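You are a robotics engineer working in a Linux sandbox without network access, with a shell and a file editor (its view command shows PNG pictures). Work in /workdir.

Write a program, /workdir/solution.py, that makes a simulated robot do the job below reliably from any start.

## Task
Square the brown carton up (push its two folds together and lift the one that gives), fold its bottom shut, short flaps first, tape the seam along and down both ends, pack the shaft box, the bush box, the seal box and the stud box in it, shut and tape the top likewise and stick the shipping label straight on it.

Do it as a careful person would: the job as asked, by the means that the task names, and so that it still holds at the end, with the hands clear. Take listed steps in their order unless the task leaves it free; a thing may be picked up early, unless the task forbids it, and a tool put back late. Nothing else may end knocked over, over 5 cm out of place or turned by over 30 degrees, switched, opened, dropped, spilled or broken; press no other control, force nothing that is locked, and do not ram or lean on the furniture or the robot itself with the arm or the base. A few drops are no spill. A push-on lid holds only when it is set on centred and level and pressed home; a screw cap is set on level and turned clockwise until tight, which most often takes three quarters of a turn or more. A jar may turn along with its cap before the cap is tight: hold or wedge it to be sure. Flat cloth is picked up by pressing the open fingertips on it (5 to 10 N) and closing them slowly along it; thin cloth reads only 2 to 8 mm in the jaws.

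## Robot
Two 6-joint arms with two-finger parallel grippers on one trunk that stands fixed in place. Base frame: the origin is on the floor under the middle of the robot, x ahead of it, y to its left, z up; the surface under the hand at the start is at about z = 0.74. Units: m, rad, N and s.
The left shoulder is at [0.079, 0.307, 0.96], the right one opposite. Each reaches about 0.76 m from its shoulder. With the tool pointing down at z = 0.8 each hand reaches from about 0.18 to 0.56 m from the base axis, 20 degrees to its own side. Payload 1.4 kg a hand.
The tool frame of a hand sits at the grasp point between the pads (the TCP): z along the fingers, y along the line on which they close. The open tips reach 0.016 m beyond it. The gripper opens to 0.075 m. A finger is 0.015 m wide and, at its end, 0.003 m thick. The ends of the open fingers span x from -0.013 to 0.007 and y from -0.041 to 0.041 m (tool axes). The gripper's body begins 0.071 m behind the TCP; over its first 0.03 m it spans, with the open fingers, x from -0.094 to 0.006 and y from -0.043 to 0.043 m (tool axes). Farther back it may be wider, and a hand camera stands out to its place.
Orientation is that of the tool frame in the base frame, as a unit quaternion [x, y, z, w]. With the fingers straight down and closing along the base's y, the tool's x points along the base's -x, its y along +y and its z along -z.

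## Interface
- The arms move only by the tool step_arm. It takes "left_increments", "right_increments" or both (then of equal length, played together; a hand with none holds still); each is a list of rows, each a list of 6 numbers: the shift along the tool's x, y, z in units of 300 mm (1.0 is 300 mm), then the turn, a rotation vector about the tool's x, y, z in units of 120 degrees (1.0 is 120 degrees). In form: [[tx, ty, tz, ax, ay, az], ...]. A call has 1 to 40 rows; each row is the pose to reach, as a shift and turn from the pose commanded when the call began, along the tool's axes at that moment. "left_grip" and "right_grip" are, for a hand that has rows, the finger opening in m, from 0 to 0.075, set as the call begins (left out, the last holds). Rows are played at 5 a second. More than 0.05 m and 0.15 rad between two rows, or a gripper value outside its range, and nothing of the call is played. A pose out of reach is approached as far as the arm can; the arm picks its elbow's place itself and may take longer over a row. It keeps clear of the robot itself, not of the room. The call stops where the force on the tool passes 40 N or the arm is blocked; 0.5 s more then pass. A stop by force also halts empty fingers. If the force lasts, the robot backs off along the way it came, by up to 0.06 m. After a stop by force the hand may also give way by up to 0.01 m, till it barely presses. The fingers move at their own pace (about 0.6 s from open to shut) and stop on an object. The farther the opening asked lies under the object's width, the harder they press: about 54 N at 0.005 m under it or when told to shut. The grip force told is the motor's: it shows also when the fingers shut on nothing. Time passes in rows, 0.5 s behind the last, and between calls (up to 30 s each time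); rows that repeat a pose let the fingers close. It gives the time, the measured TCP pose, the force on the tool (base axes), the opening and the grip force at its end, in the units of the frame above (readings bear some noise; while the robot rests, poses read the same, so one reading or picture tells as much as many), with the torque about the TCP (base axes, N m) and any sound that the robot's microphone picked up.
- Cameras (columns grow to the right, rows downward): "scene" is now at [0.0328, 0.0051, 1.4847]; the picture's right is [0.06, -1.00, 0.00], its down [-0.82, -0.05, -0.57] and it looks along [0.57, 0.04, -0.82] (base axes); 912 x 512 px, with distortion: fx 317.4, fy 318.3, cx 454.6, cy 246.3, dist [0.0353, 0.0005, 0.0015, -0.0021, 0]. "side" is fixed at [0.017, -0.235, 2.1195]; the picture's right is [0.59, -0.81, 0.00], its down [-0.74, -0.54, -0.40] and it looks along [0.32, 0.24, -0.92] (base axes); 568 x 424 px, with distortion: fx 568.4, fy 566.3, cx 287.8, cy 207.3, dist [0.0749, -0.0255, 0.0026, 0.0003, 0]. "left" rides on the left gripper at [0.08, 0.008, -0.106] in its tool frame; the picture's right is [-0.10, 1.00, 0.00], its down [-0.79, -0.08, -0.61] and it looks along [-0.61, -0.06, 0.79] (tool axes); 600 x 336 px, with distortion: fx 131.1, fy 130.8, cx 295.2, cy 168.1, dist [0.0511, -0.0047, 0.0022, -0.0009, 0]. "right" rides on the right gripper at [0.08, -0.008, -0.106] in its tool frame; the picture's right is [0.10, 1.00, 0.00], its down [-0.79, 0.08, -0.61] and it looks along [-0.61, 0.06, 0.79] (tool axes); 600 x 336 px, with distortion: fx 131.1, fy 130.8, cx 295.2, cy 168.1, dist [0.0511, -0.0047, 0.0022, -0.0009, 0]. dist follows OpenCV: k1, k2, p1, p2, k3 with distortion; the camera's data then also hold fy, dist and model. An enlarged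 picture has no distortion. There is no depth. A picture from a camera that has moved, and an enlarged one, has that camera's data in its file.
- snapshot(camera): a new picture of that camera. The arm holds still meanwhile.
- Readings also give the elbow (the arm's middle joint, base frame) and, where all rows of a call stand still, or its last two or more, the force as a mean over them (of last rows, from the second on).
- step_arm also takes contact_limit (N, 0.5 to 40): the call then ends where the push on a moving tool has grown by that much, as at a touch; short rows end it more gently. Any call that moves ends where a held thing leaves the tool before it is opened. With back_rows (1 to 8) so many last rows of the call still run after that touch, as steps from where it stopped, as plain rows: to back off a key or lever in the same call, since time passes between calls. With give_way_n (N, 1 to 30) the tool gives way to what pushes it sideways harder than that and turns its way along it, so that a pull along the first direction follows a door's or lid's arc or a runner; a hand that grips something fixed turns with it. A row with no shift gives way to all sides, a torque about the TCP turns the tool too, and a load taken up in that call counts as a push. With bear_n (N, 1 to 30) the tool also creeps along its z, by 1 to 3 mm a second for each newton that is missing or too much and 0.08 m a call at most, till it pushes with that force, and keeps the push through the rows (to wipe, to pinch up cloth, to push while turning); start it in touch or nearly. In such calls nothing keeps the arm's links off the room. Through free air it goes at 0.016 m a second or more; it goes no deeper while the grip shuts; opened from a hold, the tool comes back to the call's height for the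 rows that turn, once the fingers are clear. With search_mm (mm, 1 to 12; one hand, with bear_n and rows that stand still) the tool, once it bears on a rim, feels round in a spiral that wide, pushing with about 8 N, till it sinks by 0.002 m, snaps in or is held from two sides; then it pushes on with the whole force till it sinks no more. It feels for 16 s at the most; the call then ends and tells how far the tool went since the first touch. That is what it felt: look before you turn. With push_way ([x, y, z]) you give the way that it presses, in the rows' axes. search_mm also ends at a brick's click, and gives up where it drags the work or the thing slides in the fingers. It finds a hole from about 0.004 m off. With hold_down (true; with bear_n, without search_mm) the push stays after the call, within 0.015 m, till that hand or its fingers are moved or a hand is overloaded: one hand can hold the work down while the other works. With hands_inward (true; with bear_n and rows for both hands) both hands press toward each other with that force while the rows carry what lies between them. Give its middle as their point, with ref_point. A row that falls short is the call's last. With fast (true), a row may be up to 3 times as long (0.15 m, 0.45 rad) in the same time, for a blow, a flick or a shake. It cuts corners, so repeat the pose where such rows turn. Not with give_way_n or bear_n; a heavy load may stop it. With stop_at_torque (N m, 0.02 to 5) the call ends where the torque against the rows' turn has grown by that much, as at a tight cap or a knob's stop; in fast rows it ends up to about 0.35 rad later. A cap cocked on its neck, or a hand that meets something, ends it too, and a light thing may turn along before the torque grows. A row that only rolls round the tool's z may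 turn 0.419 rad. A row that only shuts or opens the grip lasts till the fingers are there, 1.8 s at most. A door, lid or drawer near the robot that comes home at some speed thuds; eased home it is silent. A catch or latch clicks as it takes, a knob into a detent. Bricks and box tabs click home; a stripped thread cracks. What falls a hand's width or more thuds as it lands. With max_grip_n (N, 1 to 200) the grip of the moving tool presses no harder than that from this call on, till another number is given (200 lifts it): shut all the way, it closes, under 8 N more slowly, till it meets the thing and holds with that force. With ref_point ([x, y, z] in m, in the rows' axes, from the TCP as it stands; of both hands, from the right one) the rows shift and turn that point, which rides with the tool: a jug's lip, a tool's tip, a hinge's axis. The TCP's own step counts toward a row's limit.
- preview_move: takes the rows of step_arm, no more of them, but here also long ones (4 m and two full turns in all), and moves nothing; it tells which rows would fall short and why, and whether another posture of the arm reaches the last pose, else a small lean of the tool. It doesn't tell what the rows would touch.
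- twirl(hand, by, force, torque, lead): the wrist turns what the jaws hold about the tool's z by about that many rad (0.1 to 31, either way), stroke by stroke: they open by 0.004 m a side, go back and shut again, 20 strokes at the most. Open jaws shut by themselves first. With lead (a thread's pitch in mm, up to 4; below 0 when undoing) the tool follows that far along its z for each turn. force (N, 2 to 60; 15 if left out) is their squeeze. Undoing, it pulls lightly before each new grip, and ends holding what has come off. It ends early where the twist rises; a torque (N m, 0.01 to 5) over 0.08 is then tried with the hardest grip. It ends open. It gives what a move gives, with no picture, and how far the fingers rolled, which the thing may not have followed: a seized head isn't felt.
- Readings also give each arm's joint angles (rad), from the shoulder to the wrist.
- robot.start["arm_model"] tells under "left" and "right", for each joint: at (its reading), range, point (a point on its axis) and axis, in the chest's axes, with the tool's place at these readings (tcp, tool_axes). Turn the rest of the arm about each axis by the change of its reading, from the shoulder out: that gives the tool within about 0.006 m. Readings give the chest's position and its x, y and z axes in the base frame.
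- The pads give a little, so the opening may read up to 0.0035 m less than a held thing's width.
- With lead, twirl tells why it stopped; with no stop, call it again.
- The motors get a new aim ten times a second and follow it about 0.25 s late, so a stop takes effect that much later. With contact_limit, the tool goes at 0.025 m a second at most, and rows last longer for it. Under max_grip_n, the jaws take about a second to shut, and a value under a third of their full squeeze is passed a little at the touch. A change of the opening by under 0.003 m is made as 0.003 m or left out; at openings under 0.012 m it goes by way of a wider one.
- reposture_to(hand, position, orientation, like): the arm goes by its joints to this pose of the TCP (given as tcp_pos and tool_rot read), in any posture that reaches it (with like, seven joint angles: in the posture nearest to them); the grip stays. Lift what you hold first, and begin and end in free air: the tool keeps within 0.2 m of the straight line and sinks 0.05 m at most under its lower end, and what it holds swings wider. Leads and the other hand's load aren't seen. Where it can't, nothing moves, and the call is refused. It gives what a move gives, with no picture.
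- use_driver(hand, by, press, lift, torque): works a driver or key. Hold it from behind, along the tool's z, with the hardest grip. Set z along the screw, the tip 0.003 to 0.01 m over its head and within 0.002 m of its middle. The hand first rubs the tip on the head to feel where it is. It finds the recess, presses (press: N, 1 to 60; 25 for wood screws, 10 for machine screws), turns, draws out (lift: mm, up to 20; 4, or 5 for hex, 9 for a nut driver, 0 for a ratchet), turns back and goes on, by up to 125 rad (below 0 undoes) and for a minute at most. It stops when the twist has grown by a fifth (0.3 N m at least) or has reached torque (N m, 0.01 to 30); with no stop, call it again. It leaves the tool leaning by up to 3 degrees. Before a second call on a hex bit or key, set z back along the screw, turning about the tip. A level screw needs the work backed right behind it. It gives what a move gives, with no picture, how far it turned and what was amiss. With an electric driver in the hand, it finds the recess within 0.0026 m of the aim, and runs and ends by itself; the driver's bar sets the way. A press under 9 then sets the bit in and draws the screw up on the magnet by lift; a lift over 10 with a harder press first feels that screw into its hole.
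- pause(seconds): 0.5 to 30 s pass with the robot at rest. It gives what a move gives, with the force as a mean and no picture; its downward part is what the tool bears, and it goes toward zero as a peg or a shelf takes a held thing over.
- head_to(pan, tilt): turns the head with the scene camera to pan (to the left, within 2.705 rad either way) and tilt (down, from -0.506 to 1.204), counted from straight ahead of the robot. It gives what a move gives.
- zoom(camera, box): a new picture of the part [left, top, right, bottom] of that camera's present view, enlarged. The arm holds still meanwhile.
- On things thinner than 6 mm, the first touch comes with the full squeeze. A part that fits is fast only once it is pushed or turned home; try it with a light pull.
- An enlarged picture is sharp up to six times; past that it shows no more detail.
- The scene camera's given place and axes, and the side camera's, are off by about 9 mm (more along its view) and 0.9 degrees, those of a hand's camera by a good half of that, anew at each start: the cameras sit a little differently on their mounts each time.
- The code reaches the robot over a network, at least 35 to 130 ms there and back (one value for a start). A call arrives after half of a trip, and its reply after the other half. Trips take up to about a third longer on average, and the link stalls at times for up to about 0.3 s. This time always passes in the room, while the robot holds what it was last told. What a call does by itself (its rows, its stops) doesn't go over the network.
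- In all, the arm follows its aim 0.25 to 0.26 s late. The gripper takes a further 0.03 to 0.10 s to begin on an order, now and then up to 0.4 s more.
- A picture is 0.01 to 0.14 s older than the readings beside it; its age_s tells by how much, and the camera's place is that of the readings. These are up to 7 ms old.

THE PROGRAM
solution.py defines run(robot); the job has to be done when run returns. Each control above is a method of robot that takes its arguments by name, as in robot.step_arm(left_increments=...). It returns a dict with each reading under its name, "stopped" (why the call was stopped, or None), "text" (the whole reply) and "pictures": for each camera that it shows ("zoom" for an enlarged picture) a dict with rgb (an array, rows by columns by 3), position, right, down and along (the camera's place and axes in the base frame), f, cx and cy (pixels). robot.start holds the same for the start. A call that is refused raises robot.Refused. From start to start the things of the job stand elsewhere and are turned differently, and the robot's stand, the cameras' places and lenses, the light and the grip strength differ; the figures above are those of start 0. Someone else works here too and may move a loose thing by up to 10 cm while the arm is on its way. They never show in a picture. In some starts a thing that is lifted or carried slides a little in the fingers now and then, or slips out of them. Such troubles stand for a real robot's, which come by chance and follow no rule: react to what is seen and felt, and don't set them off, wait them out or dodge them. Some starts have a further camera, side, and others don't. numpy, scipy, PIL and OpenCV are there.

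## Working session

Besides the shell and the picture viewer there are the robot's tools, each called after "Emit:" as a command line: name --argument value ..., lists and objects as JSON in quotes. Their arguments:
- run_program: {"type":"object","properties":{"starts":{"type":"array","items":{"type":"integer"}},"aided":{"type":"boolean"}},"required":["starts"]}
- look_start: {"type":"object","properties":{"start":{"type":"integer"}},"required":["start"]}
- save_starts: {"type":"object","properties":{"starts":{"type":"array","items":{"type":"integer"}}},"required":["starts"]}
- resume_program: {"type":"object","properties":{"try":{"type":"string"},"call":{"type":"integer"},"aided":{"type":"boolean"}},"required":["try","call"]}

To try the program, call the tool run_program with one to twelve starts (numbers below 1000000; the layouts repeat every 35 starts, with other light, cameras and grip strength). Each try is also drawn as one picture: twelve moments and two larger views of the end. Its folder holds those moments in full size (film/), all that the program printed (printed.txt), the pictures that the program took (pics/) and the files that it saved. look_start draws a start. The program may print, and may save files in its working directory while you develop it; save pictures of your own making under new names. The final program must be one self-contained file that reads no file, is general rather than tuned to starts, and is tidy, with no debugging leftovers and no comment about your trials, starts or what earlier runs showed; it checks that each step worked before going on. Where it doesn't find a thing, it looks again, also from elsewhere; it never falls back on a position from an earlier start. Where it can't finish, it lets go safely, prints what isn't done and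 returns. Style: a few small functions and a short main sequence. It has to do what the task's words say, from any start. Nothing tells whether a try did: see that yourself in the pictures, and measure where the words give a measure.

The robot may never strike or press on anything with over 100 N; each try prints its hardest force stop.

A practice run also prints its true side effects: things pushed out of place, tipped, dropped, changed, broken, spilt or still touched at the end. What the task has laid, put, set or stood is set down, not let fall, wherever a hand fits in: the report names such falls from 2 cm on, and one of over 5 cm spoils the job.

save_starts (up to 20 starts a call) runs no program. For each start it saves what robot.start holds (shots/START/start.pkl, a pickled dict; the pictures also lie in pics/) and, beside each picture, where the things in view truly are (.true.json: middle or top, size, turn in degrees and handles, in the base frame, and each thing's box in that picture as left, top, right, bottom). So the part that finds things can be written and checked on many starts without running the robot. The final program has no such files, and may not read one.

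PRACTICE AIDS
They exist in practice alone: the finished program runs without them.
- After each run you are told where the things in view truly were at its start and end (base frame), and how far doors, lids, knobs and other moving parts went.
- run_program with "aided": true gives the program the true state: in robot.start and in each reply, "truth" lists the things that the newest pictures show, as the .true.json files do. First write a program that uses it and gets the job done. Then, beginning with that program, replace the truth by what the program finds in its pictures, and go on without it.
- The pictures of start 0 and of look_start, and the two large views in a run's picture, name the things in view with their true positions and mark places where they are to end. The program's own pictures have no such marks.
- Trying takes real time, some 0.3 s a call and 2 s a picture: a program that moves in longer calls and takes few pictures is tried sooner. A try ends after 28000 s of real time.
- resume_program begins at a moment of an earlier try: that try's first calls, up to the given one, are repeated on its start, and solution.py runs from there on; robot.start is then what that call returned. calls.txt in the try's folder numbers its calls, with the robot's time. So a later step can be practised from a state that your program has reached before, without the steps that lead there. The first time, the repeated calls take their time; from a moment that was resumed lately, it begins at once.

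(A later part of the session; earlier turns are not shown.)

Emit:
run_program --starts '[0,1,3,6,10,11,13,14,15,21,23,34]' --aided true

```text
start 0: the program ran to its end; ended at 11 s after 19 calls; force stops 0; side effects: none; picture: runs/064_start0/film.png
truly, at the start (base frame, m): brown carton middle [0.417, 0.197, 0.742], turned -67.0 degrees; shaft box middle [0.715, 0.474, 0.765], turned -147.0 degrees; brown carton inside top [0.376, 0.18, 0.828], turned -67.0 degrees; bush box middle [0.51, 0.473, 0.757], turned -128.0 degrees; seal box middle [0.417, 0.452, 0.753], turned 148.0 degrees; stud box middle [0.338, 0.418, 0.754], turned -80.0 degrees; shipping label middle [0.44, -0.34, 0.815], turned -119.0 degrees; brown carton back bottom flap middle [0.396, 0.004, 0.752], turned to 0.0 degrees (shut 90.0, open 0.0); brown carton front bottom flap middle [0.33, 0.161, 0.742], turned to 0.0 degrees (shut 90.0, open 0.0); brown carton left bottom flap middle [0.32, 0.195, 0.749], turned to 0.0 degrees (shut 90.0, open 0.0); brown carton back wall middle [0.482, 0.04, 0.752], turned to 178.0 degrees (shut 90.0, open 0.0); brown carton left wall middle [0.403, 0.229, 0.749], turned to 2.0 degrees (shut 90.0, open 0.0); red tape gun middle [0.501, -0.158, 0.769], turned 14.0 degrees; brown carton left top flap middle [0.486, 0.264, 0.749], turned to 0.0 degrees (shut 90.0, open 0.0); brown carton back top flap middle [0.569, 0.076, 0.752], turned to 0.0 degrees (shut 90.0, open 0.0); brown carton front top flap middle [0.504, 0.233, 0.742], turned to 0.0 degrees (shut 90.0, open 0.0)
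truly, at the end (base frame, m): brown carton middle [0.417, 0.197, 0.742], turned -67.0 degrees; shaft box middle [0.715, 0.474, 0.765], turned -147.0 degrees; brown carton inside top [0.376, 0.18, 0.828], turned -67.0 degrees; bush box middle [0.51, 0.473, 0.757], turned -128.0 degrees; seal box middle [0.417, 0.452, 0.753], turned 148.0 degrees; stud box middle [0.338, 0.418, 0.754], turned -80.0 degrees; shipping label middle [0.44, -0.34, 0.815], turned -119.0 degrees; label feeder middle [0.463, -0.352, 0.777], turned -119.0 degrees
truly, parts that move: brown carton back bottom flap turns from 90 (shut) to 0 (open) degrees: 0 at the start, 0 to 0 on the way, 0 at the end; brown carton front bottom flap turns from 90 (shut) to 0 (open) degrees: 0 at the start, 0 to 0 on the way, 0 at the end; brown carton left bottom flap turns from 90 (shut) to 0 (open) degrees: 0 at the start, 0 to 0 on the way, 0 at the end; brown carton back wall turns from 90 (shut) to 0 (open) degrees: 178 at the start, 178 to 178 on the way, 178 at the end; brown carton left wall turns from 90 (shut) to 0 (open) degrees: 2 at the start, 2 to 2 on the way, 2 at the end; brown carton left top flap turns from 90 (shut) to 0 (open) degrees: 0 at the start, 0 to 0 on the way, 0 at the end; brown carton back top flap turns from 90 (shut) to 0 (open) degrees: 0 at the start, 0 to 0 on the way, 0 at the end; brown carton front top flap turns from 90 (shut) to 0 (open) degrees: 0 at the start, 0 to 0 on the way, 0 at the end

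start 1: the program ran to its end; ended at 11 s after 19 calls; force stops 0; side effects: none; picture: runs/064_start1/film.png
truly, at the start (base frame, m): shaft box middle [0.628, 0.256, 0.765], turned 17.0 degrees; brown carton inside top [0.418, 0.046, 0.828], turned -92.0 degrees; bush box middle [0.725, 0.146, 0.757], turned -41.0 degrees; seal box middle [0.431, 0.351, 0.753], turned 72.0 degrees; stud box middle [0.412, 0.238, 0.754], turned 120.0 degrees; shipping label middle [0.54, -0.516, 0.815], turned -76.0 degrees; brown carton back bottom flap middle [0.363, -0.122, 0.752], turned to 0.0 degrees (shut 90.0, open 0.0); brown carton back wall middle [0.457, -0.125, 0.752], turned to 178.0 degrees (shut 90.0, open 0.0); brown carton left bottom flap middle [0.374, 0.083, 0.749], turned to 0.0 degrees (shut 90.0, open 0.0); brown carton front bottom flap middle [0.369, 0.048, 0.742], turned to 0.0 degrees (shut 90.0, open 0.0); brown carton left wall middle [0.464, 0.08, 0.749], turned to 2.0 degrees (shut 90.0, open 0.0); brown carton back top flap middle [0.55, -0.128, 0.752], turned to 0.0 degrees (shut 90.0, open 0.0); brown carton left top flap middle [0.553, 0.077, 0.749], turned to 0.0 degrees (shut 90.0, open 0.0); brown carton front top flap middle [0.556, 0.042, 0.742], turned to 0.0 degrees (shut 90.0, open 0.0); red tape gun middle [0.53, -0.33, 0.769], turned 7.0 degrees
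truly, at the end (base frame, m): brown carton middle [0.462, 0.045, 0.742], turned -92.0 degrees; shaft box middle [0.628, 0.256, 0.765], turned 17.0 degrees; brown carton inside top [0.418, 0.046, 0.828], turned -92.0 degrees; bush box middle [0.725, 0.146, 0.757], turned -41.0 degrees; seal box middle [0.431, 0.351, 0.753], turned 72.0 degrees; stud box middle [0.412, 0.238, 0.754], turned 120.0 degrees; shipping label middle [0.54, -0.516, 0.815], turned -76.0 degrees
truly, parts that move: brown carton back bottom flap turns from 90 (shut) to 0 (open) degrees: 0 at the start, 0 to 0 on the way, 0 at the end; brown carton back wall turns from 90 (shut) to 0 (open) degrees: 178 at the start, 178 to 178 on the way, 178 at the end; brown carton left bottom flap turns from 90 (shut) to 0 (open) degrees: 0 at the start, 0 to 0 on the way, 0 at the end; brown carton front bottom flap turns from 90 (shut) to 0 (open) degrees: 0 at the start, 0 to 0 on the way, 0 at the end; brown carton left wall turns from 90 (shut) to 0 (open) degrees: 2 at the start, 2 to 2 on the way, 2 at the end; brown carton back top flap turns from 90 (shut) to 0 (open) degrees: 0 at the start, 0 to 0 on the way, 0 at the end; brown carton left top flap turns from 90 (shut) to 0 (open) degrees: 0 at the start, 0 to 0 on the way, 0 at the end; brown carton front top flap turns from 90 (shut) to 0 (open) degrees: 0 at the start, 0 to 0 on the way, 0 at the end

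start 3: the program ran to its end; ended at 10 s after 19 calls; force stops 0; side effects: none; picture: runs/064_start3/film.png
truly, at the start (base frame, m): brown carton middle [0.436, 0.145, 0.742], turned -78.0 degrees; shaft box middle [0.618, 0.419, 0.765], turned 118.0 degrees; brown carton inside top [0.392, 0.136, 0.828], turned -78.0 degrees; bush box middle [0.628, 0.264, 0.757], turned 91.0 degrees; seal box middle [0.397, 0.472, 0.753], turned -53.0 degrees; stud box middle [0.478, 0.339, 0.754], turned -141.0 degrees; shipping label middle [0.476, -0.45, 0.815], turned -97.0 degrees; brown carton back bottom flap middle [0.379, -0.04, 0.752], turned to 0.0 degrees (shut 90.0, open 0.0); brown carton front bottom flap middle [0.344, 0.126, 0.742], turned to 0.0 degrees (shut 90.0, open 0.0); brown carton left bottom flap middle [0.34, 0.161, 0.749], turned to 0.0 degrees (shut 90.0, open 0.0); brown carton back wall middle [0.471, -0.021, 0.752], turned to 178.0 degrees (shut 90.0, open 0.0); brown carton left wall middle [0.428, 0.18, 0.749], turned to 2.0 degrees (shut 90.0, open 0.0); brown carton back top flap middle [0.563, -0.001, 0.752], turned to 0.0 degrees (shut 90.0, open 0.0); red tape gun middle [0.466, -0.233, 0.769], turned 4.0 degrees; brown carton front top flap middle [0.527, 0.165, 0.742], turned to 0.0 degrees (shut 90.0, open 0.0); brown carton left top flap middle [0.516, 0.198, 0.749], turned to 0.0 degrees (shut 90.0, open 0.0)
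truly, at the end (base frame, m): brown carton middle [0.436, 0.145, 0.742], turned -78.0 degrees; shaft box middle [0.618, 0.419, 0.765], turned 118.0 degrees; brown carton inside top [0.392, 0.136, 0.828], turned -78.0 degrees; bush box middle [0.628, 0.264, 0.757], turned 91.0 degrees; seal box middle [0.397, 0.472, 0.753], turned -53.0 degrees; stud box middle [0.478, 0.339, 0.754], turned -141.0 degrees; shipping label middle [0.476, -0.45, 0.815], turned -97.0 degrees; label feeder middle [0.502, -0.453, 0.777], turned -97.0 degrees
truly, parts that move: brown carton back bottom flap turns from 90 (shut) to 0 (open) degrees: 0 at the start, 0 to 0 on the way, 0 at the end; brown carton front bottom flap turns from 90 (shut) to 0 (open) degrees: 0 at the start, 0 to 0 on the way, 0 at the end; brown carton left bottom flap turns from 90 (shut) to 0 (open) degrees: 0 at the start, 0 to 0 on the way, 0 at the end; brown carton back wall turns from 90 (shut) to 0 (open) degrees: 178 at the start, 178 to 178 on the way, 178 at the end; brown carton left wall turns from 90 (shut) to 0 (open) degrees: 2 at the start, 2 to 2 on the way, 2 at the end; brown carton back top flap turns from 90 (shut) to 0 (open) degrees: 0 at the start, 0 to 0 on the way, 0 at the end; brown carton front top flap turns from 90 (shut) to 0 (open) degrees: 0 at the start, 0 to 0 on the way, 0 at the end; brown carton left top flap turns from 90 (shut) to 0 (open) degrees: 0 at the start, 0 to 0 on the way, 0 at the end

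start 6: the program ran to its end; ended at 11 s after 19 calls; force stops 0; side effects: none; picture: runs/064_start6/film.png
truly, at the start (base frame, m): shaft box middle [0.479, 0.432, 0.765], turned -83.0 degrees; brown carton inside top [0.32, 0.234, 0.828], turned -105.0 degrees; bush box middle [0.274, 0.5, 0.757], turned 47.0 degrees; seal box middle [0.569, 0.23, 0.753], turned -88.0 degrees; stud box middle [0.194, 0.22, 0.754], turned -98.0 degrees; shipping label middle [0.304, -0.387, 0.815], turned -68.0 degrees; brown carton back wall middle [0.32, 0.058, 0.752], turned to 178.0 degrees (shut 90.0, open 0.0); brown carton back bottom flap middle [0.229, 0.082, 0.752], turned to 0.0 degrees (shut 90.0, open 0.0); brown carton left bottom flap middle [0.284, 0.279, 0.749], turned to 0.0 degrees (shut 90.0, open 0.0); brown carton front bottom flap middle [0.272, 0.246, 0.742], turned to 0.0 degrees (shut 90.0, open 0.0); brown carton back top flap middle [0.411, 0.035, 0.752], turned to 0.0 degrees (shut 90.0, open 0.0); brown carton left wall middle [0.372, 0.257, 0.749], turned to 2.0 degrees (shut 90.0, open 0.0); brown carton left top flap middle [0.459, 0.234, 0.749], turned to 0.0 degrees (shut 90.0, open 0.0); brown carton front top flap middle [0.454, 0.199, 0.742], turned to 0.0 degrees (shut 90.0, open 0.0); red tape gun middle [0.462, -0.2, 0.769], turned 8.0 degrees; label feeder middle [0.328, -0.377, 0.777], turned -68.0 degrees
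truly, at the end (base frame, m): shaft box middle [0.479, 0.432, 0.765], turned -83.0 degrees; brown carton inside top [0.32, 0.234, 0.828], turned -105.0 degrees; bush box middle [0.274, 0.5, 0.757], turned 47.0 degrees; seal box middle [0.569, 0.23, 0.753], turned -88.0 degrees; stud box middle [0.194, 0.22, 0.754], turned -98.0 degrees; shipping label middle [0.304, -0.387, 0.815], turned -68.0 degrees; label feeder middle [0.328, -0.377, 0.777], turned -68.0 degrees; brown carton left bottom flap middle [0.284, 0.279, 0.749], turned to 0.0 degrees (shut 90.0, open 0.0)
truly, parts that move: brown carton back wall turns from 90 (shut) to 0 (open) degrees: 178 at the start, 178 to 178 on the way, 178 at the end; brown carton back bottom flap turns from 90 (shut) to 0 (open) degrees: 0 at the start, 0 to 0 on the way, 0 at the end; brown carton left bottom flap turns from 90 (shut) to 0 (open) degrees: 0 at the start, 0 to 0 on the way, 0 at the end; brown carton front bottom flap turns from 90 (shut) to 0 (open) degrees: 0 at the start, 0 to 0 on the way, 0 at the end; brown carton back top flap turns from 90 (shut) to 0 (open) degrees: 0 at the start, 0 to 0 on the way, 0 at the end; brown carton left wall turns from 90 (shut) to 0 (open) degrees: 2 at the start, 2 to 2 on the way, 2 at the end; brown carton left top flap turns from 90 (shut) to 0 (open) degrees: 0 at the start, 0 to 0 on the way, 0 at the end; brown carton front top flap turns from 90 (shut) to 0 (open) degrees: 0 at the start, 0 to 0 on the way, 0 at the end

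start 10: the program ran to its end; ended at 12 s after 19 calls; force stops 0; side effects: none; picture: runs/064_start10/film.png
truly, at the start (base frame, m): shaft box middle [0.731, 0.395, 0.765], turned 176.0 degrees; brown carton inside top [0.465, 0.145, 0.828], turned -90.0 degrees; bush box middle [0.737, 0.312, 0.757], turned 103.0 degrees; seal box middle [0.561, 0.39, 0.753], turned 114.0 degrees; stud box middle [0.436, 0.453, 0.754], turned 9.0 degrees; shipping label middle [0.465, -0.41, 0.815], turned -90.0 degrees; brown carton back bottom flap middle [0.416, -0.025, 0.752], turned to 0.0 degrees (shut 90.0, open 0.0); brown carton front bottom flap middle [0.416, 0.145, 0.742], turned to 0.0 degrees (shut 90.0, open 0.0); brown carton back wall middle [0.51, -0.025, 0.752], turned to 178.0 degrees (shut 90.0, open 0.0); brown carton left bottom flap middle [0.42, 0.18, 0.749], turned to 0.0 degrees (shut 90.0, open 0.0); brown carton left wall middle [0.51, 0.18, 0.749], turned to 2.0 degrees (shut 90.0, open 0.0); brown carton back top flap middle [0.604, -0.025, 0.752], turned to 0.0 degrees (shut 90.0, open 0.0); red tape gun middle [0.529, -0.251, 0.769], turned 2.0 degrees; brown carton front top flap middle [0.604, 0.145, 0.742], turned to 0.0 degrees (shut 90.0, open 0.0); brown carton left top flap middle [0.6, 0.18, 0.749], turned to 0.0 degrees (shut 90.0, open 0.0)
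truly, at the end (base frame, m): shaft box middle [0.731, 0.395, 0.765], turned 176.0 degrees; brown carton inside top [0.465, 0.145, 0.828], turned -90.0 degrees; bush box middle [0.737, 0.312, 0.757], turned 103.0 degrees; seal box middle [0.561, 0.39, 0.753], turned 114.0 degrees; stud box middle [0.436, 0.453, 0.754], turned 9.0 degrees; shipping label middle [0.465, -0.41, 0.815], turned -90.0 degrees; label feeder middle [0.491, -0.41, 0.777], turned -90.0 degrees
truly, parts that move: brown carton back bottom flap turns from 90 (shut) to 0 (open) degrees: 0 at the start, 0 to 0 on the way, 0 at the end; brown carton front bottom flap turns from 90 (shut) to 0 (open) degrees: 0 at the start, 0 to 0 on the way, 0 at the end; brown carton back wall turns from 90 (shut) to 0 (open) degrees: 178 at the start, 178 to 178 on the way, 178 at the end; brown carton left bottom flap turns from 90 (shut) to 0 (open) degrees: 0 at the start, 0 to 0 on the way, 0 at the end; brown carton left wall turns from 90 (shut) to 0 (open) degrees: 2 at the start, 2 to 2 on the way, 2 at the end; brown carton back top flap turns from 90 (shut) to 0 (open) degrees: 0 at the start, 0 to 0 on the way, 0 at the end; brown carton front top flap turns from 90 (shut) to 0 (open) degrees: 0 at the start, 0 to 0 on the way, 0 at the end; brown carton left top flap turns from 90 (shut) to 0 (open) degrees: 0 at the start, 0 to 0 on the way, 0 at the end

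start 11: the program ran to its end; ended at 11 s after 19 calls; force stops 0; side effects: none; picture: runs/064_start11/film.png
truly, at the start (base frame, m): brown carton middle [0.363, 0.133, 0.742], turned -58.0 degrees; shaft box middle [0.6, 0.187, 0.765], turned 116.0 degrees; brown carton inside top [0.325, 0.109, 0.828], turned -58.0 degrees; bush box middle [0.647, 0.368, 0.757], turned 72.0 degrees; seal box middle [0.29, 0.354, 0.753], turned 21.0 degrees; stud box middle [0.392, 0.362, 0.754], turned -43.0 degrees; shipping label middle [0.335, -0.469, 0.815], turned -75.0 degrees; brown carton back bottom flap middle [0.374, -0.061, 0.752], turned to 0.0 degrees (shut 90.0, open 0.0); brown carton left top flap middle [0.421, 0.211, 0.749], turned to 0.0 degrees (shut 90.0, open 0.0); brown carton front bottom flap middle [0.284, 0.083, 0.742], turned to 0.0 degrees (shut 90.0, open 0.0); brown carton left wall middle [0.345, 0.163, 0.749], turned to 2.0 degrees (shut 90.0, open 0.0); brown carton left bottom flap middle [0.268, 0.115, 0.749], turned to 0.0 degrees (shut 90.0, open 0.0); brown carton front top flap middle [0.443, 0.183, 0.742], turned to 0.0 degrees (shut 90.0, open 0.0); brown carton back wall middle [0.453, -0.011, 0.752], turned to 178.0 degrees (shut 90.0, open 0.0); brown carton back top flap middle [0.533, 0.039, 0.752], turned to 0.0 degrees (shut 90.0, open 0.0); red tape gun middle [0.494, -0.277, 0.769], turned 5.0 degrees
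truly, at the end (base frame, m): brown carton middle [0.363, 0.133, 0.742], turned -58.0 degrees; shaft box middle [0.6, 0.187, 0.765], turned 116.0 degrees; brown carton inside top [0.325, 0.109, 0.828], turned -58.0 degrees; bush box middle [0.647, 0.368, 0.757], turned 72.0 degrees; seal box middle [0.29, 0.354, 0.753], turned 21.0 degrees; stud box middle [0.392, 0.362, 0.754], turned -43.0 degrees; shipping label middle [0.335, -0.469, 0.815], turned -75.0 degrees; label feeder middle [0.36, -0.463, 0.777], turned -75.0 degrees
truly, parts that move: brown carton back bottom flap turns from 90 (shut) to 0 (open) degrees: 0 at the start, 0 to 0 on the way, 0 at the end; brown carton left top flap turns from 90 (shut) to 0 (open) degrees: 0 at the start, 0 to 0 on the way, 0 at the end; brown carton front bottom flap turns from 90 (shut) to 0 (open) degrees: 0 at the start, 0 to 0 on the way, 0 at the end; brown carton left wall turns from 90 (shut) to 0 (open) degrees: 2 at the start, 2 to 2 on the way, 2 at the end; brown carton left bottom flap turns from 90 (shut) to 0 (open) degrees: 0 at the start, 0 to 0 on the way, 0 at the end; brown carton front top flap turns from 90 (shut) to 0 (open) degrees: 0 at the start, 0 to 0 on the way, 0 at the end; brown carton back wall turns from 90 (shut) to 0 (open) degrees: 178 at the start, 178 to 178 on the way, 178 at the end; brown carton back top flap turns from 90 (shut) to 0 (open) degrees: 0 at the start, 0 to 0 on the way, 0 at the end

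start 13: the program ran to its end; ended at 11 s after 19 calls; force stops 0; side effects: none; picture: runs/064_start13/film.png
truly, at the start (base frame, m): shaft box middle [0.656, 0.513, 0.765], turned 125.0 degrees; brown carton inside top [0.462, 0.208, 0.828], turned -101.0 degrees; bush box middle [0.523, 0.437, 0.757], turned 7.0 degrees; seal box middle [0.404, 0.417, 0.753], turned 19.0 degrees; stud box middle [0.49, 0.528, 0.754], turned 126.0 degrees; shipping label middle [0.556, -0.361, 0.815], turned -67.0 degrees; brown carton back bottom flap middle [0.38, 0.051, 0.752], turned to 0.0 degrees (shut 90.0, open 0.0); brown carton right bottom flap middle [0.376, 0.016, 0.745], turned to -0.0 degrees (shut 90.0, open 0.0); brown carton back wall middle [0.472, 0.033, 0.752], turned to 178.0 degrees (shut 90.0, open 0.0); brown carton front bottom flap middle [0.413, 0.218, 0.742], turned to 0.0 degrees (shut 90.0, open 0.0); brown carton left bottom flap middle [0.424, 0.251, 0.749], turned to 0.0 degrees (shut 90.0, open 0.0); brown carton back top flap middle [0.564, 0.014, 0.752], turned to 0.0 degrees (shut 90.0, open 0.0); brown carton left wall middle [0.512, 0.234, 0.749], turned to 2.0 degrees (shut 90.0, open 0.0); brown carton front top flap middle [0.597, 0.181, 0.742], turned to 0.0 degrees (shut 90.0, open 0.0); brown carton left top flap middle [0.6, 0.216, 0.749], turned to 0.0 degrees (shut 90.0, open 0.0); red tape gun middle [0.589, -0.171, 0.769], turned -4.0 degrees
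truly, at the end (base frame, m): shaft box middle [0.656, 0.513, 0.765], turned 125.0 degrees; brown carton inside top [0.462, 0.208, 0.828], turned -101.0 degrees; bush box middle [0.523, 0.437, 0.757], turned 7.0 degrees; seal box middle [0.404, 0.417, 0.753], turned 19.0 degrees; stud box middle [0.49, 0.528, 0.754], turned 126.0 degrees; shipping label middle [0.556, -0.361, 0.815], turned -67.0 degrees
truly, parts that move: brown carton back bottom flap turns from 90 (shut) to 0 (open) degrees: 0 at the start, 0 to 0 on the way, 0 at the end; brown carton right bottom flap turns from 90 (shut) to 0 (open) degrees: -0 at the start, -0 to -0 on the way, -0 at the end; brown carton back wall turns from 90 (shut) to 0 (open) degrees: 178 at the start, 178 to 178 on the way, 178 at the end; brown carton front bottom flap turns from 90 (shut) to 0 (open) degrees: 0 at the start, 0 to 0 on the way, 0 at the end; brown carton left bottom flap turns from 90 (shut) to 0 (open) degrees: 0 at the start, 0 to 0 on the way, 0 at the end; brown carton back top flap turns from 90 (shut) to 0 (open) degrees: 0 at the start, 0 to 0 on the way, 0 at the end; brown carton left wall turns from 90 (shut) to 0 (open) degrees: 2 at the start, 2 to 2 on the way, 2 at the end; brown carton front top flap turns from 90 (shut) to 0 (open) degrees: 0 at the start, 0 to 0 on the way, 0 at the end

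start 14: the program ran to its end; ended at 12 s after 19 calls; force stops 0; side effects: none; picture: runs/064_start14/film.png
truly, at the start (base frame, m): shaft box middle [0.576, 0.382, 0.765], turned -171.0 degrees; brown carton inside top [0.401, 0.21, 0.828], turned -117.0 degrees; bush box middle [0.375, 0.497, 0.757], turned 113.0 degrees; seal box middle [0.524, 0.498, 0.753], turned -69.0 degrees; stud box middle [0.381, 0.392, 0.754], turned -59.0 degrees; shipping label middle [0.299, -0.366, 0.815], turned -81.0 degrees; brown carton back bottom flap middle [0.279, 0.082, 0.752], turned to 0.0 degrees (shut 90.0, open 0.0); brown carton back wall middle [0.363, 0.039, 0.752], turned to 178.0 degrees (shut 90.0, open 0.0); brown carton back top flap middle [0.446, -0.004, 0.752], turned to 0.0 degrees (shut 90.0, open 0.0); brown carton left bottom flap middle [0.377, 0.262, 0.749], turned to 0.0 degrees (shut 90.0, open 0.0); brown carton front bottom flap middle [0.357, 0.233, 0.742], turned to 0.0 degrees (shut 90.0, open 0.0); red tape gun middle [0.444, -0.16, 0.769], turned -6.0 degrees; brown carton left wall middle [0.457, 0.221, 0.749], turned to 2.0 degrees (shut 90.0, open 0.0); brown carton front top flap middle [0.524, 0.147, 0.742], turned to 0.0 degrees (shut 90.0, open 0.0); brown carton left top flap middle [0.537, 0.18, 0.749], turned to 0.0 degrees (shut 90.0, open 0.0); label feeder middle [0.325, -0.362, 0.777], turned -81.0 degrees
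truly, at the end (base frame, m): brown carton middle [0.441, 0.19, 0.742], turned -117.0 degrees; shaft box middle [0.576, 0.382, 0.765], turned -171.0 degrees; brown carton inside top [0.401, 0.21, 0.828], turned -117.0 degrees; bush box middle [0.375, 0.497, 0.757], turned 113.0 degrees; seal box middle [0.524, 0.498, 0.753], turned -69.0 degrees; stud box middle [0.381, 0.392, 0.754], turned -59.0 degrees; shipping label middle [0.299, -0.366, 0.815], turned -81.0 degrees; label feeder middle [0.325, -0.362, 0.777], turned -81.0 degrees
truly, parts that move: brown carton back bottom flap turns from 90 (shut) to 0 (open) degrees: 0 at the start, 0 to 0 on the way, 0 at the end; brown carton back wall turns from 90 (shut) to 0 (open) degrees: 178 at the start, 178 to 178 on the way, 178 at the end; brown carton back top flap turns from 90 (shut) to 0 (open) degrees: 0 at the start, 0 to 0 on the way, 0 at the end; brown carton left bottom flap turns from 90 (shut) to 0 (open) degrees: 0 at the start, 0 to 0 on the way, 0 at the end; brown carton front bottom flap turns from 90 (shut) to 0 (open) degrees: 0 at the start, 0 to 0 on the way, 0 at the end; brown carton left wall turns from 90 (shut) to 0 (open) degrees: 2 at the start, 2 to 2 on the way, 2 at the end; brown carton front top flap turns from 90 (shut) to 0 (open) degrees: 0 at the start, 0 to 0 on the way, 0 at the end; brown carton left top flap turns from 90 (shut) to 0 (open) degrees: 0 at the start, 0 to 0 on the way, 0 at the end

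start 15: the program ran to its end; ended at 12 s after 19 calls; force stops 0; side effects: none; picture: runs/064_start15/film.png
truly, at the start (base frame, m): shaft box middle [0.595, 0.473, 0.765], turned -133.0 degrees; brown carton inside top [0.365, 0.245, 0.828], turned -90.0 degrees; bush box middle [0.411, 0.516, 0.757], turned -74.0 degrees; seal box middle [0.301, 0.45, 0.753], turned -110.0 degrees; stud box middle [0.303, 0.558, 0.754], turned -137.0 degrees; shipping label middle [0.365, -0.31, 0.815], turned -90.0 degrees; brown carton back bottom flap middle [0.316, 0.075, 0.752], turned to 0.0 degrees (shut 90.0, open 0.0); brown carton left bottom flap middle [0.32, 0.28, 0.749], turned to 0.0 degrees (shut 90.0, open 0.0); brown carton back wall middle [0.41, 0.075, 0.752], turned to 178.0 degrees (shut 90.0, open 0.0); brown carton front bottom flap middle [0.316, 0.245, 0.742], turned to 0.0 degrees (shut 90.0, open 0.0); brown carton left wall middle [0.41, 0.28, 0.749], turned to 2.0 degrees (shut 90.0, open 0.0); red tape gun middle [0.429, -0.151, 0.769], turned 2.0 degrees; brown carton left top flap middle [0.5, 0.28, 0.749], turned to 0.0 degrees (shut 90.0, open 0.0); brown carton back top flap middle [0.504, 0.075, 0.752], turned to 0.0 degrees (shut 90.0, open 0.0); brown carton front top flap middle [0.504, 0.245, 0.742], turned to 0.0 degrees (shut 90.0, open 0.0); label feeder middle [0.391, -0.31, 0.777], turned -90.0 degrees
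truly, at the end (base frame, m): shaft box middle [0.595, 0.473, 0.765], turned -133.0 degrees; brown carton inside top [0.365, 0.245, 0.828], turned -90.0 degrees; bush box middle [0.411, 0.516, 0.757], turned -74.0 degrees; seal box middle [0.301, 0.45, 0.753], turned -110.0 degrees; stud box middle [0.303, 0.558, 0.754], turned -137.0 degrees; shipping label middle [0.365, -0.31, 0.815], turned -90.0 degrees; label feeder middle [0.391, -0.31, 0.777], turned -90.0 degrees; brown carton left bottom flap middle [0.32, 0.28, 0.749], turned to 0.0 degrees (shut 90.0, open 0.0)
truly, parts that move: brown carton back bottom flap turns from 90 (shut) to 0 (open) degrees: 0 at the start, 0 to 0 on the way, 0 at the end; brown carton left bottom flap turns from 90 (shut) to 0 (open) degrees: 0 at the start, 0 to 0 on the way, 0 at the end; brown carton back wall turns from 90 (shut) to 0 (open) degrees: 178 at the start, 178 to 178 on the way, 178 at the end; brown carton front bottom flap turns from 90 (shut) to 0 (open) degrees: 0 at the start, 0 to 0 on the way, 0 at the end; brown carton left wall turns from 90 (shut) to 0 (open) degrees: 2 at the start, 2 to 2 on the way, 2 at the end; brown carton left top flap turns from 90 (shut) to 0 (open) degrees: 0 at the start, 0 to 0 on the way, 0 at the end; brown carton back top flap turns from 90 (shut) to 0 (open) degrees: 0 at the start, 0 to 0 on the way, 0 at the end; brown carton front top flap turns from 90 (shut) to 0 (open) degrees: 0 at the start, 0 to 0 on the way, 0 at the end

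start 21: the program ran to its end; ended at 11 s after 18 calls; force stops 0; side effects: none; picture: runs/064_start21/film.png
truly, at the start (base frame, m): shaft box middle [0.704, 0.321, 0.765], turned -123.0 degrees; brown carton inside top [0.471, 0.165, 0.828], turned -82.0 degrees; bush box middle [0.666, 0.451, 0.757], turned -71.0 degrees; seal box middle [0.546, 0.38, 0.753], turned -107.0 degrees; stud box middle [0.427, 0.393, 0.754], turned 20.0 degrees; shipping label middle [0.56, -0.446, 0.815], turned -57.0 degrees; brown carton back bottom flap middle [0.445, -0.01, 0.752], turned to 0.0 degrees (shut 90.0, open 0.0); brown carton left bottom flap middle [0.421, 0.194, 0.749], turned to 0.0 degrees (shut 90.0, open 0.0); brown carton front bottom flap middle [0.422, 0.159, 0.742], turned to 0.0 degrees (shut 90.0, open 0.0); brown carton back wall middle [0.538, 0.003, 0.752], turned to 178.0 degrees (shut 90.0, open 0.0); brown carton left wall middle [0.51, 0.206, 0.749], turned to 2.0 degrees (shut 90.0, open 0.0); brown carton left top flap middle [0.599, 0.219, 0.749], turned to 0.0 degrees (shut 90.0, open 0.0); brown carton back top flap middle [0.631, 0.016, 0.752], turned to 0.0 degrees (shut 90.0, open 0.0); brown carton front top flap middle [0.608, 0.184, 0.742], turned to 0.0 degrees (shut 90.0, open 0.0)
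truly, at the end (base frame, m): brown carton middle [0.515, 0.172, 0.742], turned -82.0 degrees; shaft box middle [0.704, 0.321, 0.765], turned -123.0 degrees; brown carton inside top [0.471, 0.165, 0.828], turned -82.0 degrees; bush box middle [0.666, 0.451, 0.757], turned -71.0 degrees; seal box middle [0.546, 0.38, 0.753], turned -107.0 degrees; stud box middle [0.427, 0.393, 0.754], turned 20.0 degrees; shipping label middle [0.56, -0.446, 0.815], turned -57.0 degrees
truly, parts that move: brown carton back bottom flap turns from 90 (shut) to 0 (open) degrees: 0 at the start, 0 to 0 on the way, 0 at the end; brown carton left bottom flap turns from 90 (shut) to 0 (open) degrees: 0 at the start, 0 to 0 on the way, 0 at the end; brown carton front bottom flap turns from 90 (shut) to 0 (open) degrees: 0 at the start, 0 to 0 on the way, 0 at the end; brown carton back wall turns from 90 (shut) to 0 (open) degrees: 178 at the start, 178 to 178 on the way, 178 at the end; brown carton left wall turns from 90 (shut) to 0 (open) degrees: 2 at the start, 2 to 2 on the way, 2 at the end; brown carton left top flap turns from 90 (shut) to 0 (open) degrees: 0 at the start, 0 to 0 on the way, 0 at the end; brown carton back top flap turns from 90 (shut) to 0 (open) degrees: 0 at the start, 0 to 0 on the way, 0 at the end; brown carton front top flap turns from 90 (shut) to 0 (open) degrees: 0 at the start, 0 to 0 on the way, 0 at the end

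start 23: the program ran to its end; ended at 12 s after 19 calls; force stops 0; side effects: none; picture: runs/064_start23/film.png
truly, at the start (base frame, m): shaft box middle [0.738, 0.358, 0.765], turned 59.0 degrees; brown carton inside top [0.498, 0.216, 0.828], turned -88.0 degrees; bush box middle [0.527, 0.435, 0.757], turned 54.0 degrees; seal box middle [0.382, 0.57, 0.753], turned -56.0 degrees; stud box middle [0.497, 0.543, 0.754], turned 106.0 degrees; shipping label middle [0.497, -0.318, 0.815], turned -102.0 degrees; brown carton back bottom flap middle [0.456, 0.044, 0.752], turned to 0.0 degrees (shut 90.0, open 0.0); brown carton right bottom flap middle [0.461, 0.009, 0.745], turned to -0.0 degrees (shut 90.0, open 0.0); brown carton front bottom flap middle [0.449, 0.214, 0.742], turned to 0.0 degrees (shut 90.0, open 0.0); brown carton back wall middle [0.55, 0.048, 0.752], turned to 178.0 degrees (shut 90.0, open 0.0); brown carton left bottom flap middle [0.452, 0.249, 0.749], turned to 0.0 degrees (shut 90.0, open 0.0); brown carton left wall middle [0.542, 0.253, 0.749], turned to 2.0 degrees (shut 90.0, open 0.0); red tape gun middle [0.584, -0.148, 0.769], turned -3.0 degrees; brown carton back top flap middle [0.644, 0.052, 0.752], turned to 0.0 degrees (shut 90.0, open 0.0)
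truly, at the end (base frame, m): shaft box middle [0.738, 0.358, 0.765], turned 59.0 degrees; brown carton inside top [0.498, 0.216, 0.828], turned -88.0 degrees; bush box middle [0.527, 0.435, 0.757], turned 54.0 degrees; seal box middle [0.382, 0.57, 0.753], turned -56.0 degrees; stud box middle [0.497, 0.543, 0.754], turned 106.0 degrees; shipping label middle [0.497, -0.318, 0.815], turned -102.0 degrees
truly, parts that move: brown carton back bottom flap turns from 90 (shut) to 0 (open) degrees: 0 at the start, 0 to 0 on the way, 0 at the end; brown carton right bottom flap turns from 90 (shut) to 0 (open) degrees: -0 at the start, -0 to -0 on the way, -0 at the end; brown carton front bottom flap turns from 90 (shut) to 0 (open) degrees: 0 at the start, 0 to 0 on the way, 0 at the end; brown carton back wall turns from 90 (shut) to 0 (open) degrees: 178 at the start, 178 to 178 on the way, 178 at the end; brown carton left bottom flap turns from 90 (shut) to 0 (open) degrees: 0 at the start, 0 to 0 on the way, 0 at the end; brown carton left wall turns from 90 (shut) to 0 (open) degrees: 2 at the start, 2 to 2 on the way, 2 at the end; brown carton back top flap turns from 90 (shut) to 0 (open) degrees: 0 at the start, 0 to 0 on the way, 0 at the end

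start 34: the program ran to its end; ended at 11 s after 19 calls; force stops 0; side effects: none; picture: runs/064_start34/film.png
truly, at the start (base frame, m): shaft box middle [0.573, 0.582, 0.765], turned 147.0 degrees; brown carton inside top [0.473, 0.244, 0.828], turned -88.0 degrees; bush box middle [0.428, 0.486, 0.757], turned -124.0 degrees; seal box middle [0.309, 0.415, 0.753], turned -13.0 degrees; stud box middle [0.33, 0.513, 0.754], turned 50.0 degrees; shipping label middle [0.47, -0.333, 0.815], turned -62.0 degrees; brown carton back bottom flap middle [0.428, 0.073, 0.752], turned to 0.0 degrees (shut 90.0, open 0.0); brown carton right bottom flap middle [0.433, 0.038, 0.745], turned to -0.0 degrees (shut 90.0, open 0.0); red tape gun middle [0.394, -0.146, 0.769], turned 0.0 degrees; brown carton back wall middle [0.522, 0.075, 0.752], turned to 178.0 degrees (shut 90.0, open 0.0); brown carton front bottom flap middle [0.423, 0.243, 0.742], turned to 0.0 degrees (shut 90.0, open 0.0); brown carton left bottom flap middle [0.426, 0.278, 0.749], turned to 0.0 degrees (shut 90.0, open 0.0); brown carton back top flap middle [0.616, 0.078, 0.752], turned to 0.0 degrees (shut 90.0, open 0.0); brown carton left wall middle [0.516, 0.28, 0.749], turned to 2.0 degrees (shut 90.0, open 0.0); label feeder middle [0.493, -0.321, 0.777], turned -62.0 degrees
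truly, at the end (base frame, m): shaft box middle [0.573, 0.582, 0.765], turned 147.0 degrees; brown carton inside top [0.473, 0.244, 0.828], turned -88.0 degrees; bush box middle [0.428, 0.486, 0.757], turned -124.0 degrees; seal box middle [0.309, 0.415, 0.753], turned -13.0 degrees; stud box middle [0.33, 0.513, 0.754], turned 50.0 degrees; shipping label middle [0.47, -0.333, 0.815], turned -62.0 degrees
truly, parts that move: brown carton back bottom flap turns from 90 (shut) to 0 (open) degrees: 0 at the start, 0 to 0 on the way, 0 at the end; brown carton right bottom flap turns from 90 (shut) to 0 (open) degrees: -0 at the start, -0 to -0 on the way, -0 at the end; brown carton back wall turns from 90 (shut) to 0 (open) degrees: 178 at the start, 178 to 178 on the way, 178 at the end; brown carton front bottom flap turns from 90 (shut) to 0 (open) degrees: 0 at the start, 0 to 0 on the way, 0 at the end; brown carton left bottom flap turns from 90 (shut) to 0 (open) degrees: 0 at the start, 0 to 0 on the way, 0 at the end; brown carton back top flap turns from 90 (shut) to 0 (open) degrees: 0 at the start, 0 to 0 on the way, 0 at the end; brown carton left wall turns from 90 (shut) to 0 (open) degrees: 2 at the start, 2 to 2 on the way, 2 at the end
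```

```bash
cd /workdir && ls -la . src dev && wc -l src/*.py dev/*.py && cat build.py
```

```text
.:
total 112
drwxr-xr-x  9 agent agent  4096 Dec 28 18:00 .
drwxr-xr-x 22 root  root   4096 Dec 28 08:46 ..
-rw-r--r--  1 agent agent  1064 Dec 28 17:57 build.py
drwxr-xr-x  3 agent agent  4096 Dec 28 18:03 dev
-rw-r--r--  1 agent agent   538 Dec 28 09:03 mont.py
drwxr-xr-x  2 agent agent  4096 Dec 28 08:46 pics
drwxr-xr-x 77 agent agent  4096 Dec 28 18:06 runs
drwxr-xr-x 37 agent agent  4096 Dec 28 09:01 shots
-rw-r--r--  1 agent agent 55673 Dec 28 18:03 solution.py
drwxr-xr-x  2 agent agent  4096 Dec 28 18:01 src
drwxr-xr-x  3 agent agent  4096 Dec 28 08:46 start0
-rw-r--r--  1 agent agent   862 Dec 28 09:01 tools_ov.py
drwxr-xr-x  2 agent agent  4096 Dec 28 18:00 v

dev:
total 184
drwxr-xr-x 3 agent agent   4096 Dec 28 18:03 .
drwxr-xr-x 9 agent agent   4096 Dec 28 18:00 ..
drwxr-xr-x 2 agent agent   4096 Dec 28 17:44 __pycache__
-rw-r--r-- 1 agent agent   3337 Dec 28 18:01 aid.py
-rw-r--r-- 1 agent agent   1476 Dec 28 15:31 col.py
-rw-r--r-- 1 agent agent   1602 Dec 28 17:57 debug.py
-rw-r--r-- 1 agent agent   9240 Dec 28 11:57 dv.py
-rw-r--r-- 1 agent agent   5644 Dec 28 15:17 ex.py
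-rw-r--r-- 1 agent agent   2982 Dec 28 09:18 kin.py
-rw-r--r-- 1 agent agent 122669 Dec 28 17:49 layouts.pk
-rw-r--r-- 1 agent agent    557 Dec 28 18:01 lib.py
-rw-r--r-- 1 agent agent   1656 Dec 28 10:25 ov.py
-rw-r--r-- 1 agent agent   1276 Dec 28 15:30 tops.py
-rw-r--r-- 1 agent agent    996 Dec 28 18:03 x_data.py

src:
total 64
drwxr-xr-x 2 agent agent  4096 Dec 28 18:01 .
drwxr-xr-x 9 agent agent  4096 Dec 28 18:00 ..
-rw-r--r-- 1 agent agent  9356 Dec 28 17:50 a_kin.py
-rw-r--r-- 1 agent agent  6761 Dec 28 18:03 b_rig.py
-rw-r--r-- 1 agent agent  2646 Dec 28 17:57 c_things.py
-rw-r--r-- 1 agent agent  3807 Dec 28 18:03 d_see.py
-rw-r--r-- 1 agent agent 27115 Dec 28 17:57 e_job.py
  252 src/a_kin.py
  128 src/b_rig.py
   48 src/c_things.py
   72 src/d_see.py
  547 src/e_job.py
   60 dev/aid.py
   21 dev/col.py
   32 dev/debug.py
  146 dev/dv.py
   86 dev/ex.py
   69 dev/kin.py
   13 dev/lib.py
   31 dev/ov.py
   18 dev/tops.py
   14 dev/x_data.py
 1537 total
"""build.py final | [aid] [RUN FIRST] [to LAST] [+file]"""
import sys, glob, pickle, re
a = sys.argv[1:]
parts = sorted(glob.glob('/workdir/src/*.py'))
text = lambda fs: ''.join(open(f).read() for f in fs)
if a == ['final']:
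    s = re.sub(r'^ *log\(.*\n', '', text(parts), flags=re.M)
else:
    extra = [x[1:] for x in a if x[0] == '+']; a = [x for x in a if x[0] != '+']
    aid = 'aid' in a; a = [x for x in a if x != 'aid']; last = 99
    if 'to' in a: last = int(a[a.index('to') + 1]); a = a[:a.index('to')]
    run = glob.glob(f'/workdir/runs/{int(a[0]):03d}_*')[0].split('/')[-1] if a else None; first = int(a[1]) if a else 0
    k = next(i for i, f in enumerate(parts) if 'e_job' in f)
    s = text(parts[:k] + ['/workdir/dev/aid.py'] * aid + parts[k:] + ['/workdir/dev/debug.py'] + extra) + f'FROM, FIRST, LAST = {run!r}, {first}, min({last}, len(STEPS) - 1)\n'
    if run: print(run, 'call', pickle.loads(pickle.load(open(f'/workdir/runs/{run}/steps.pk', 'rb'))[first])['n'])
open('/workdir/solution.py', 'w').write(s); compile(s, 'solution.py', 'exec')
```

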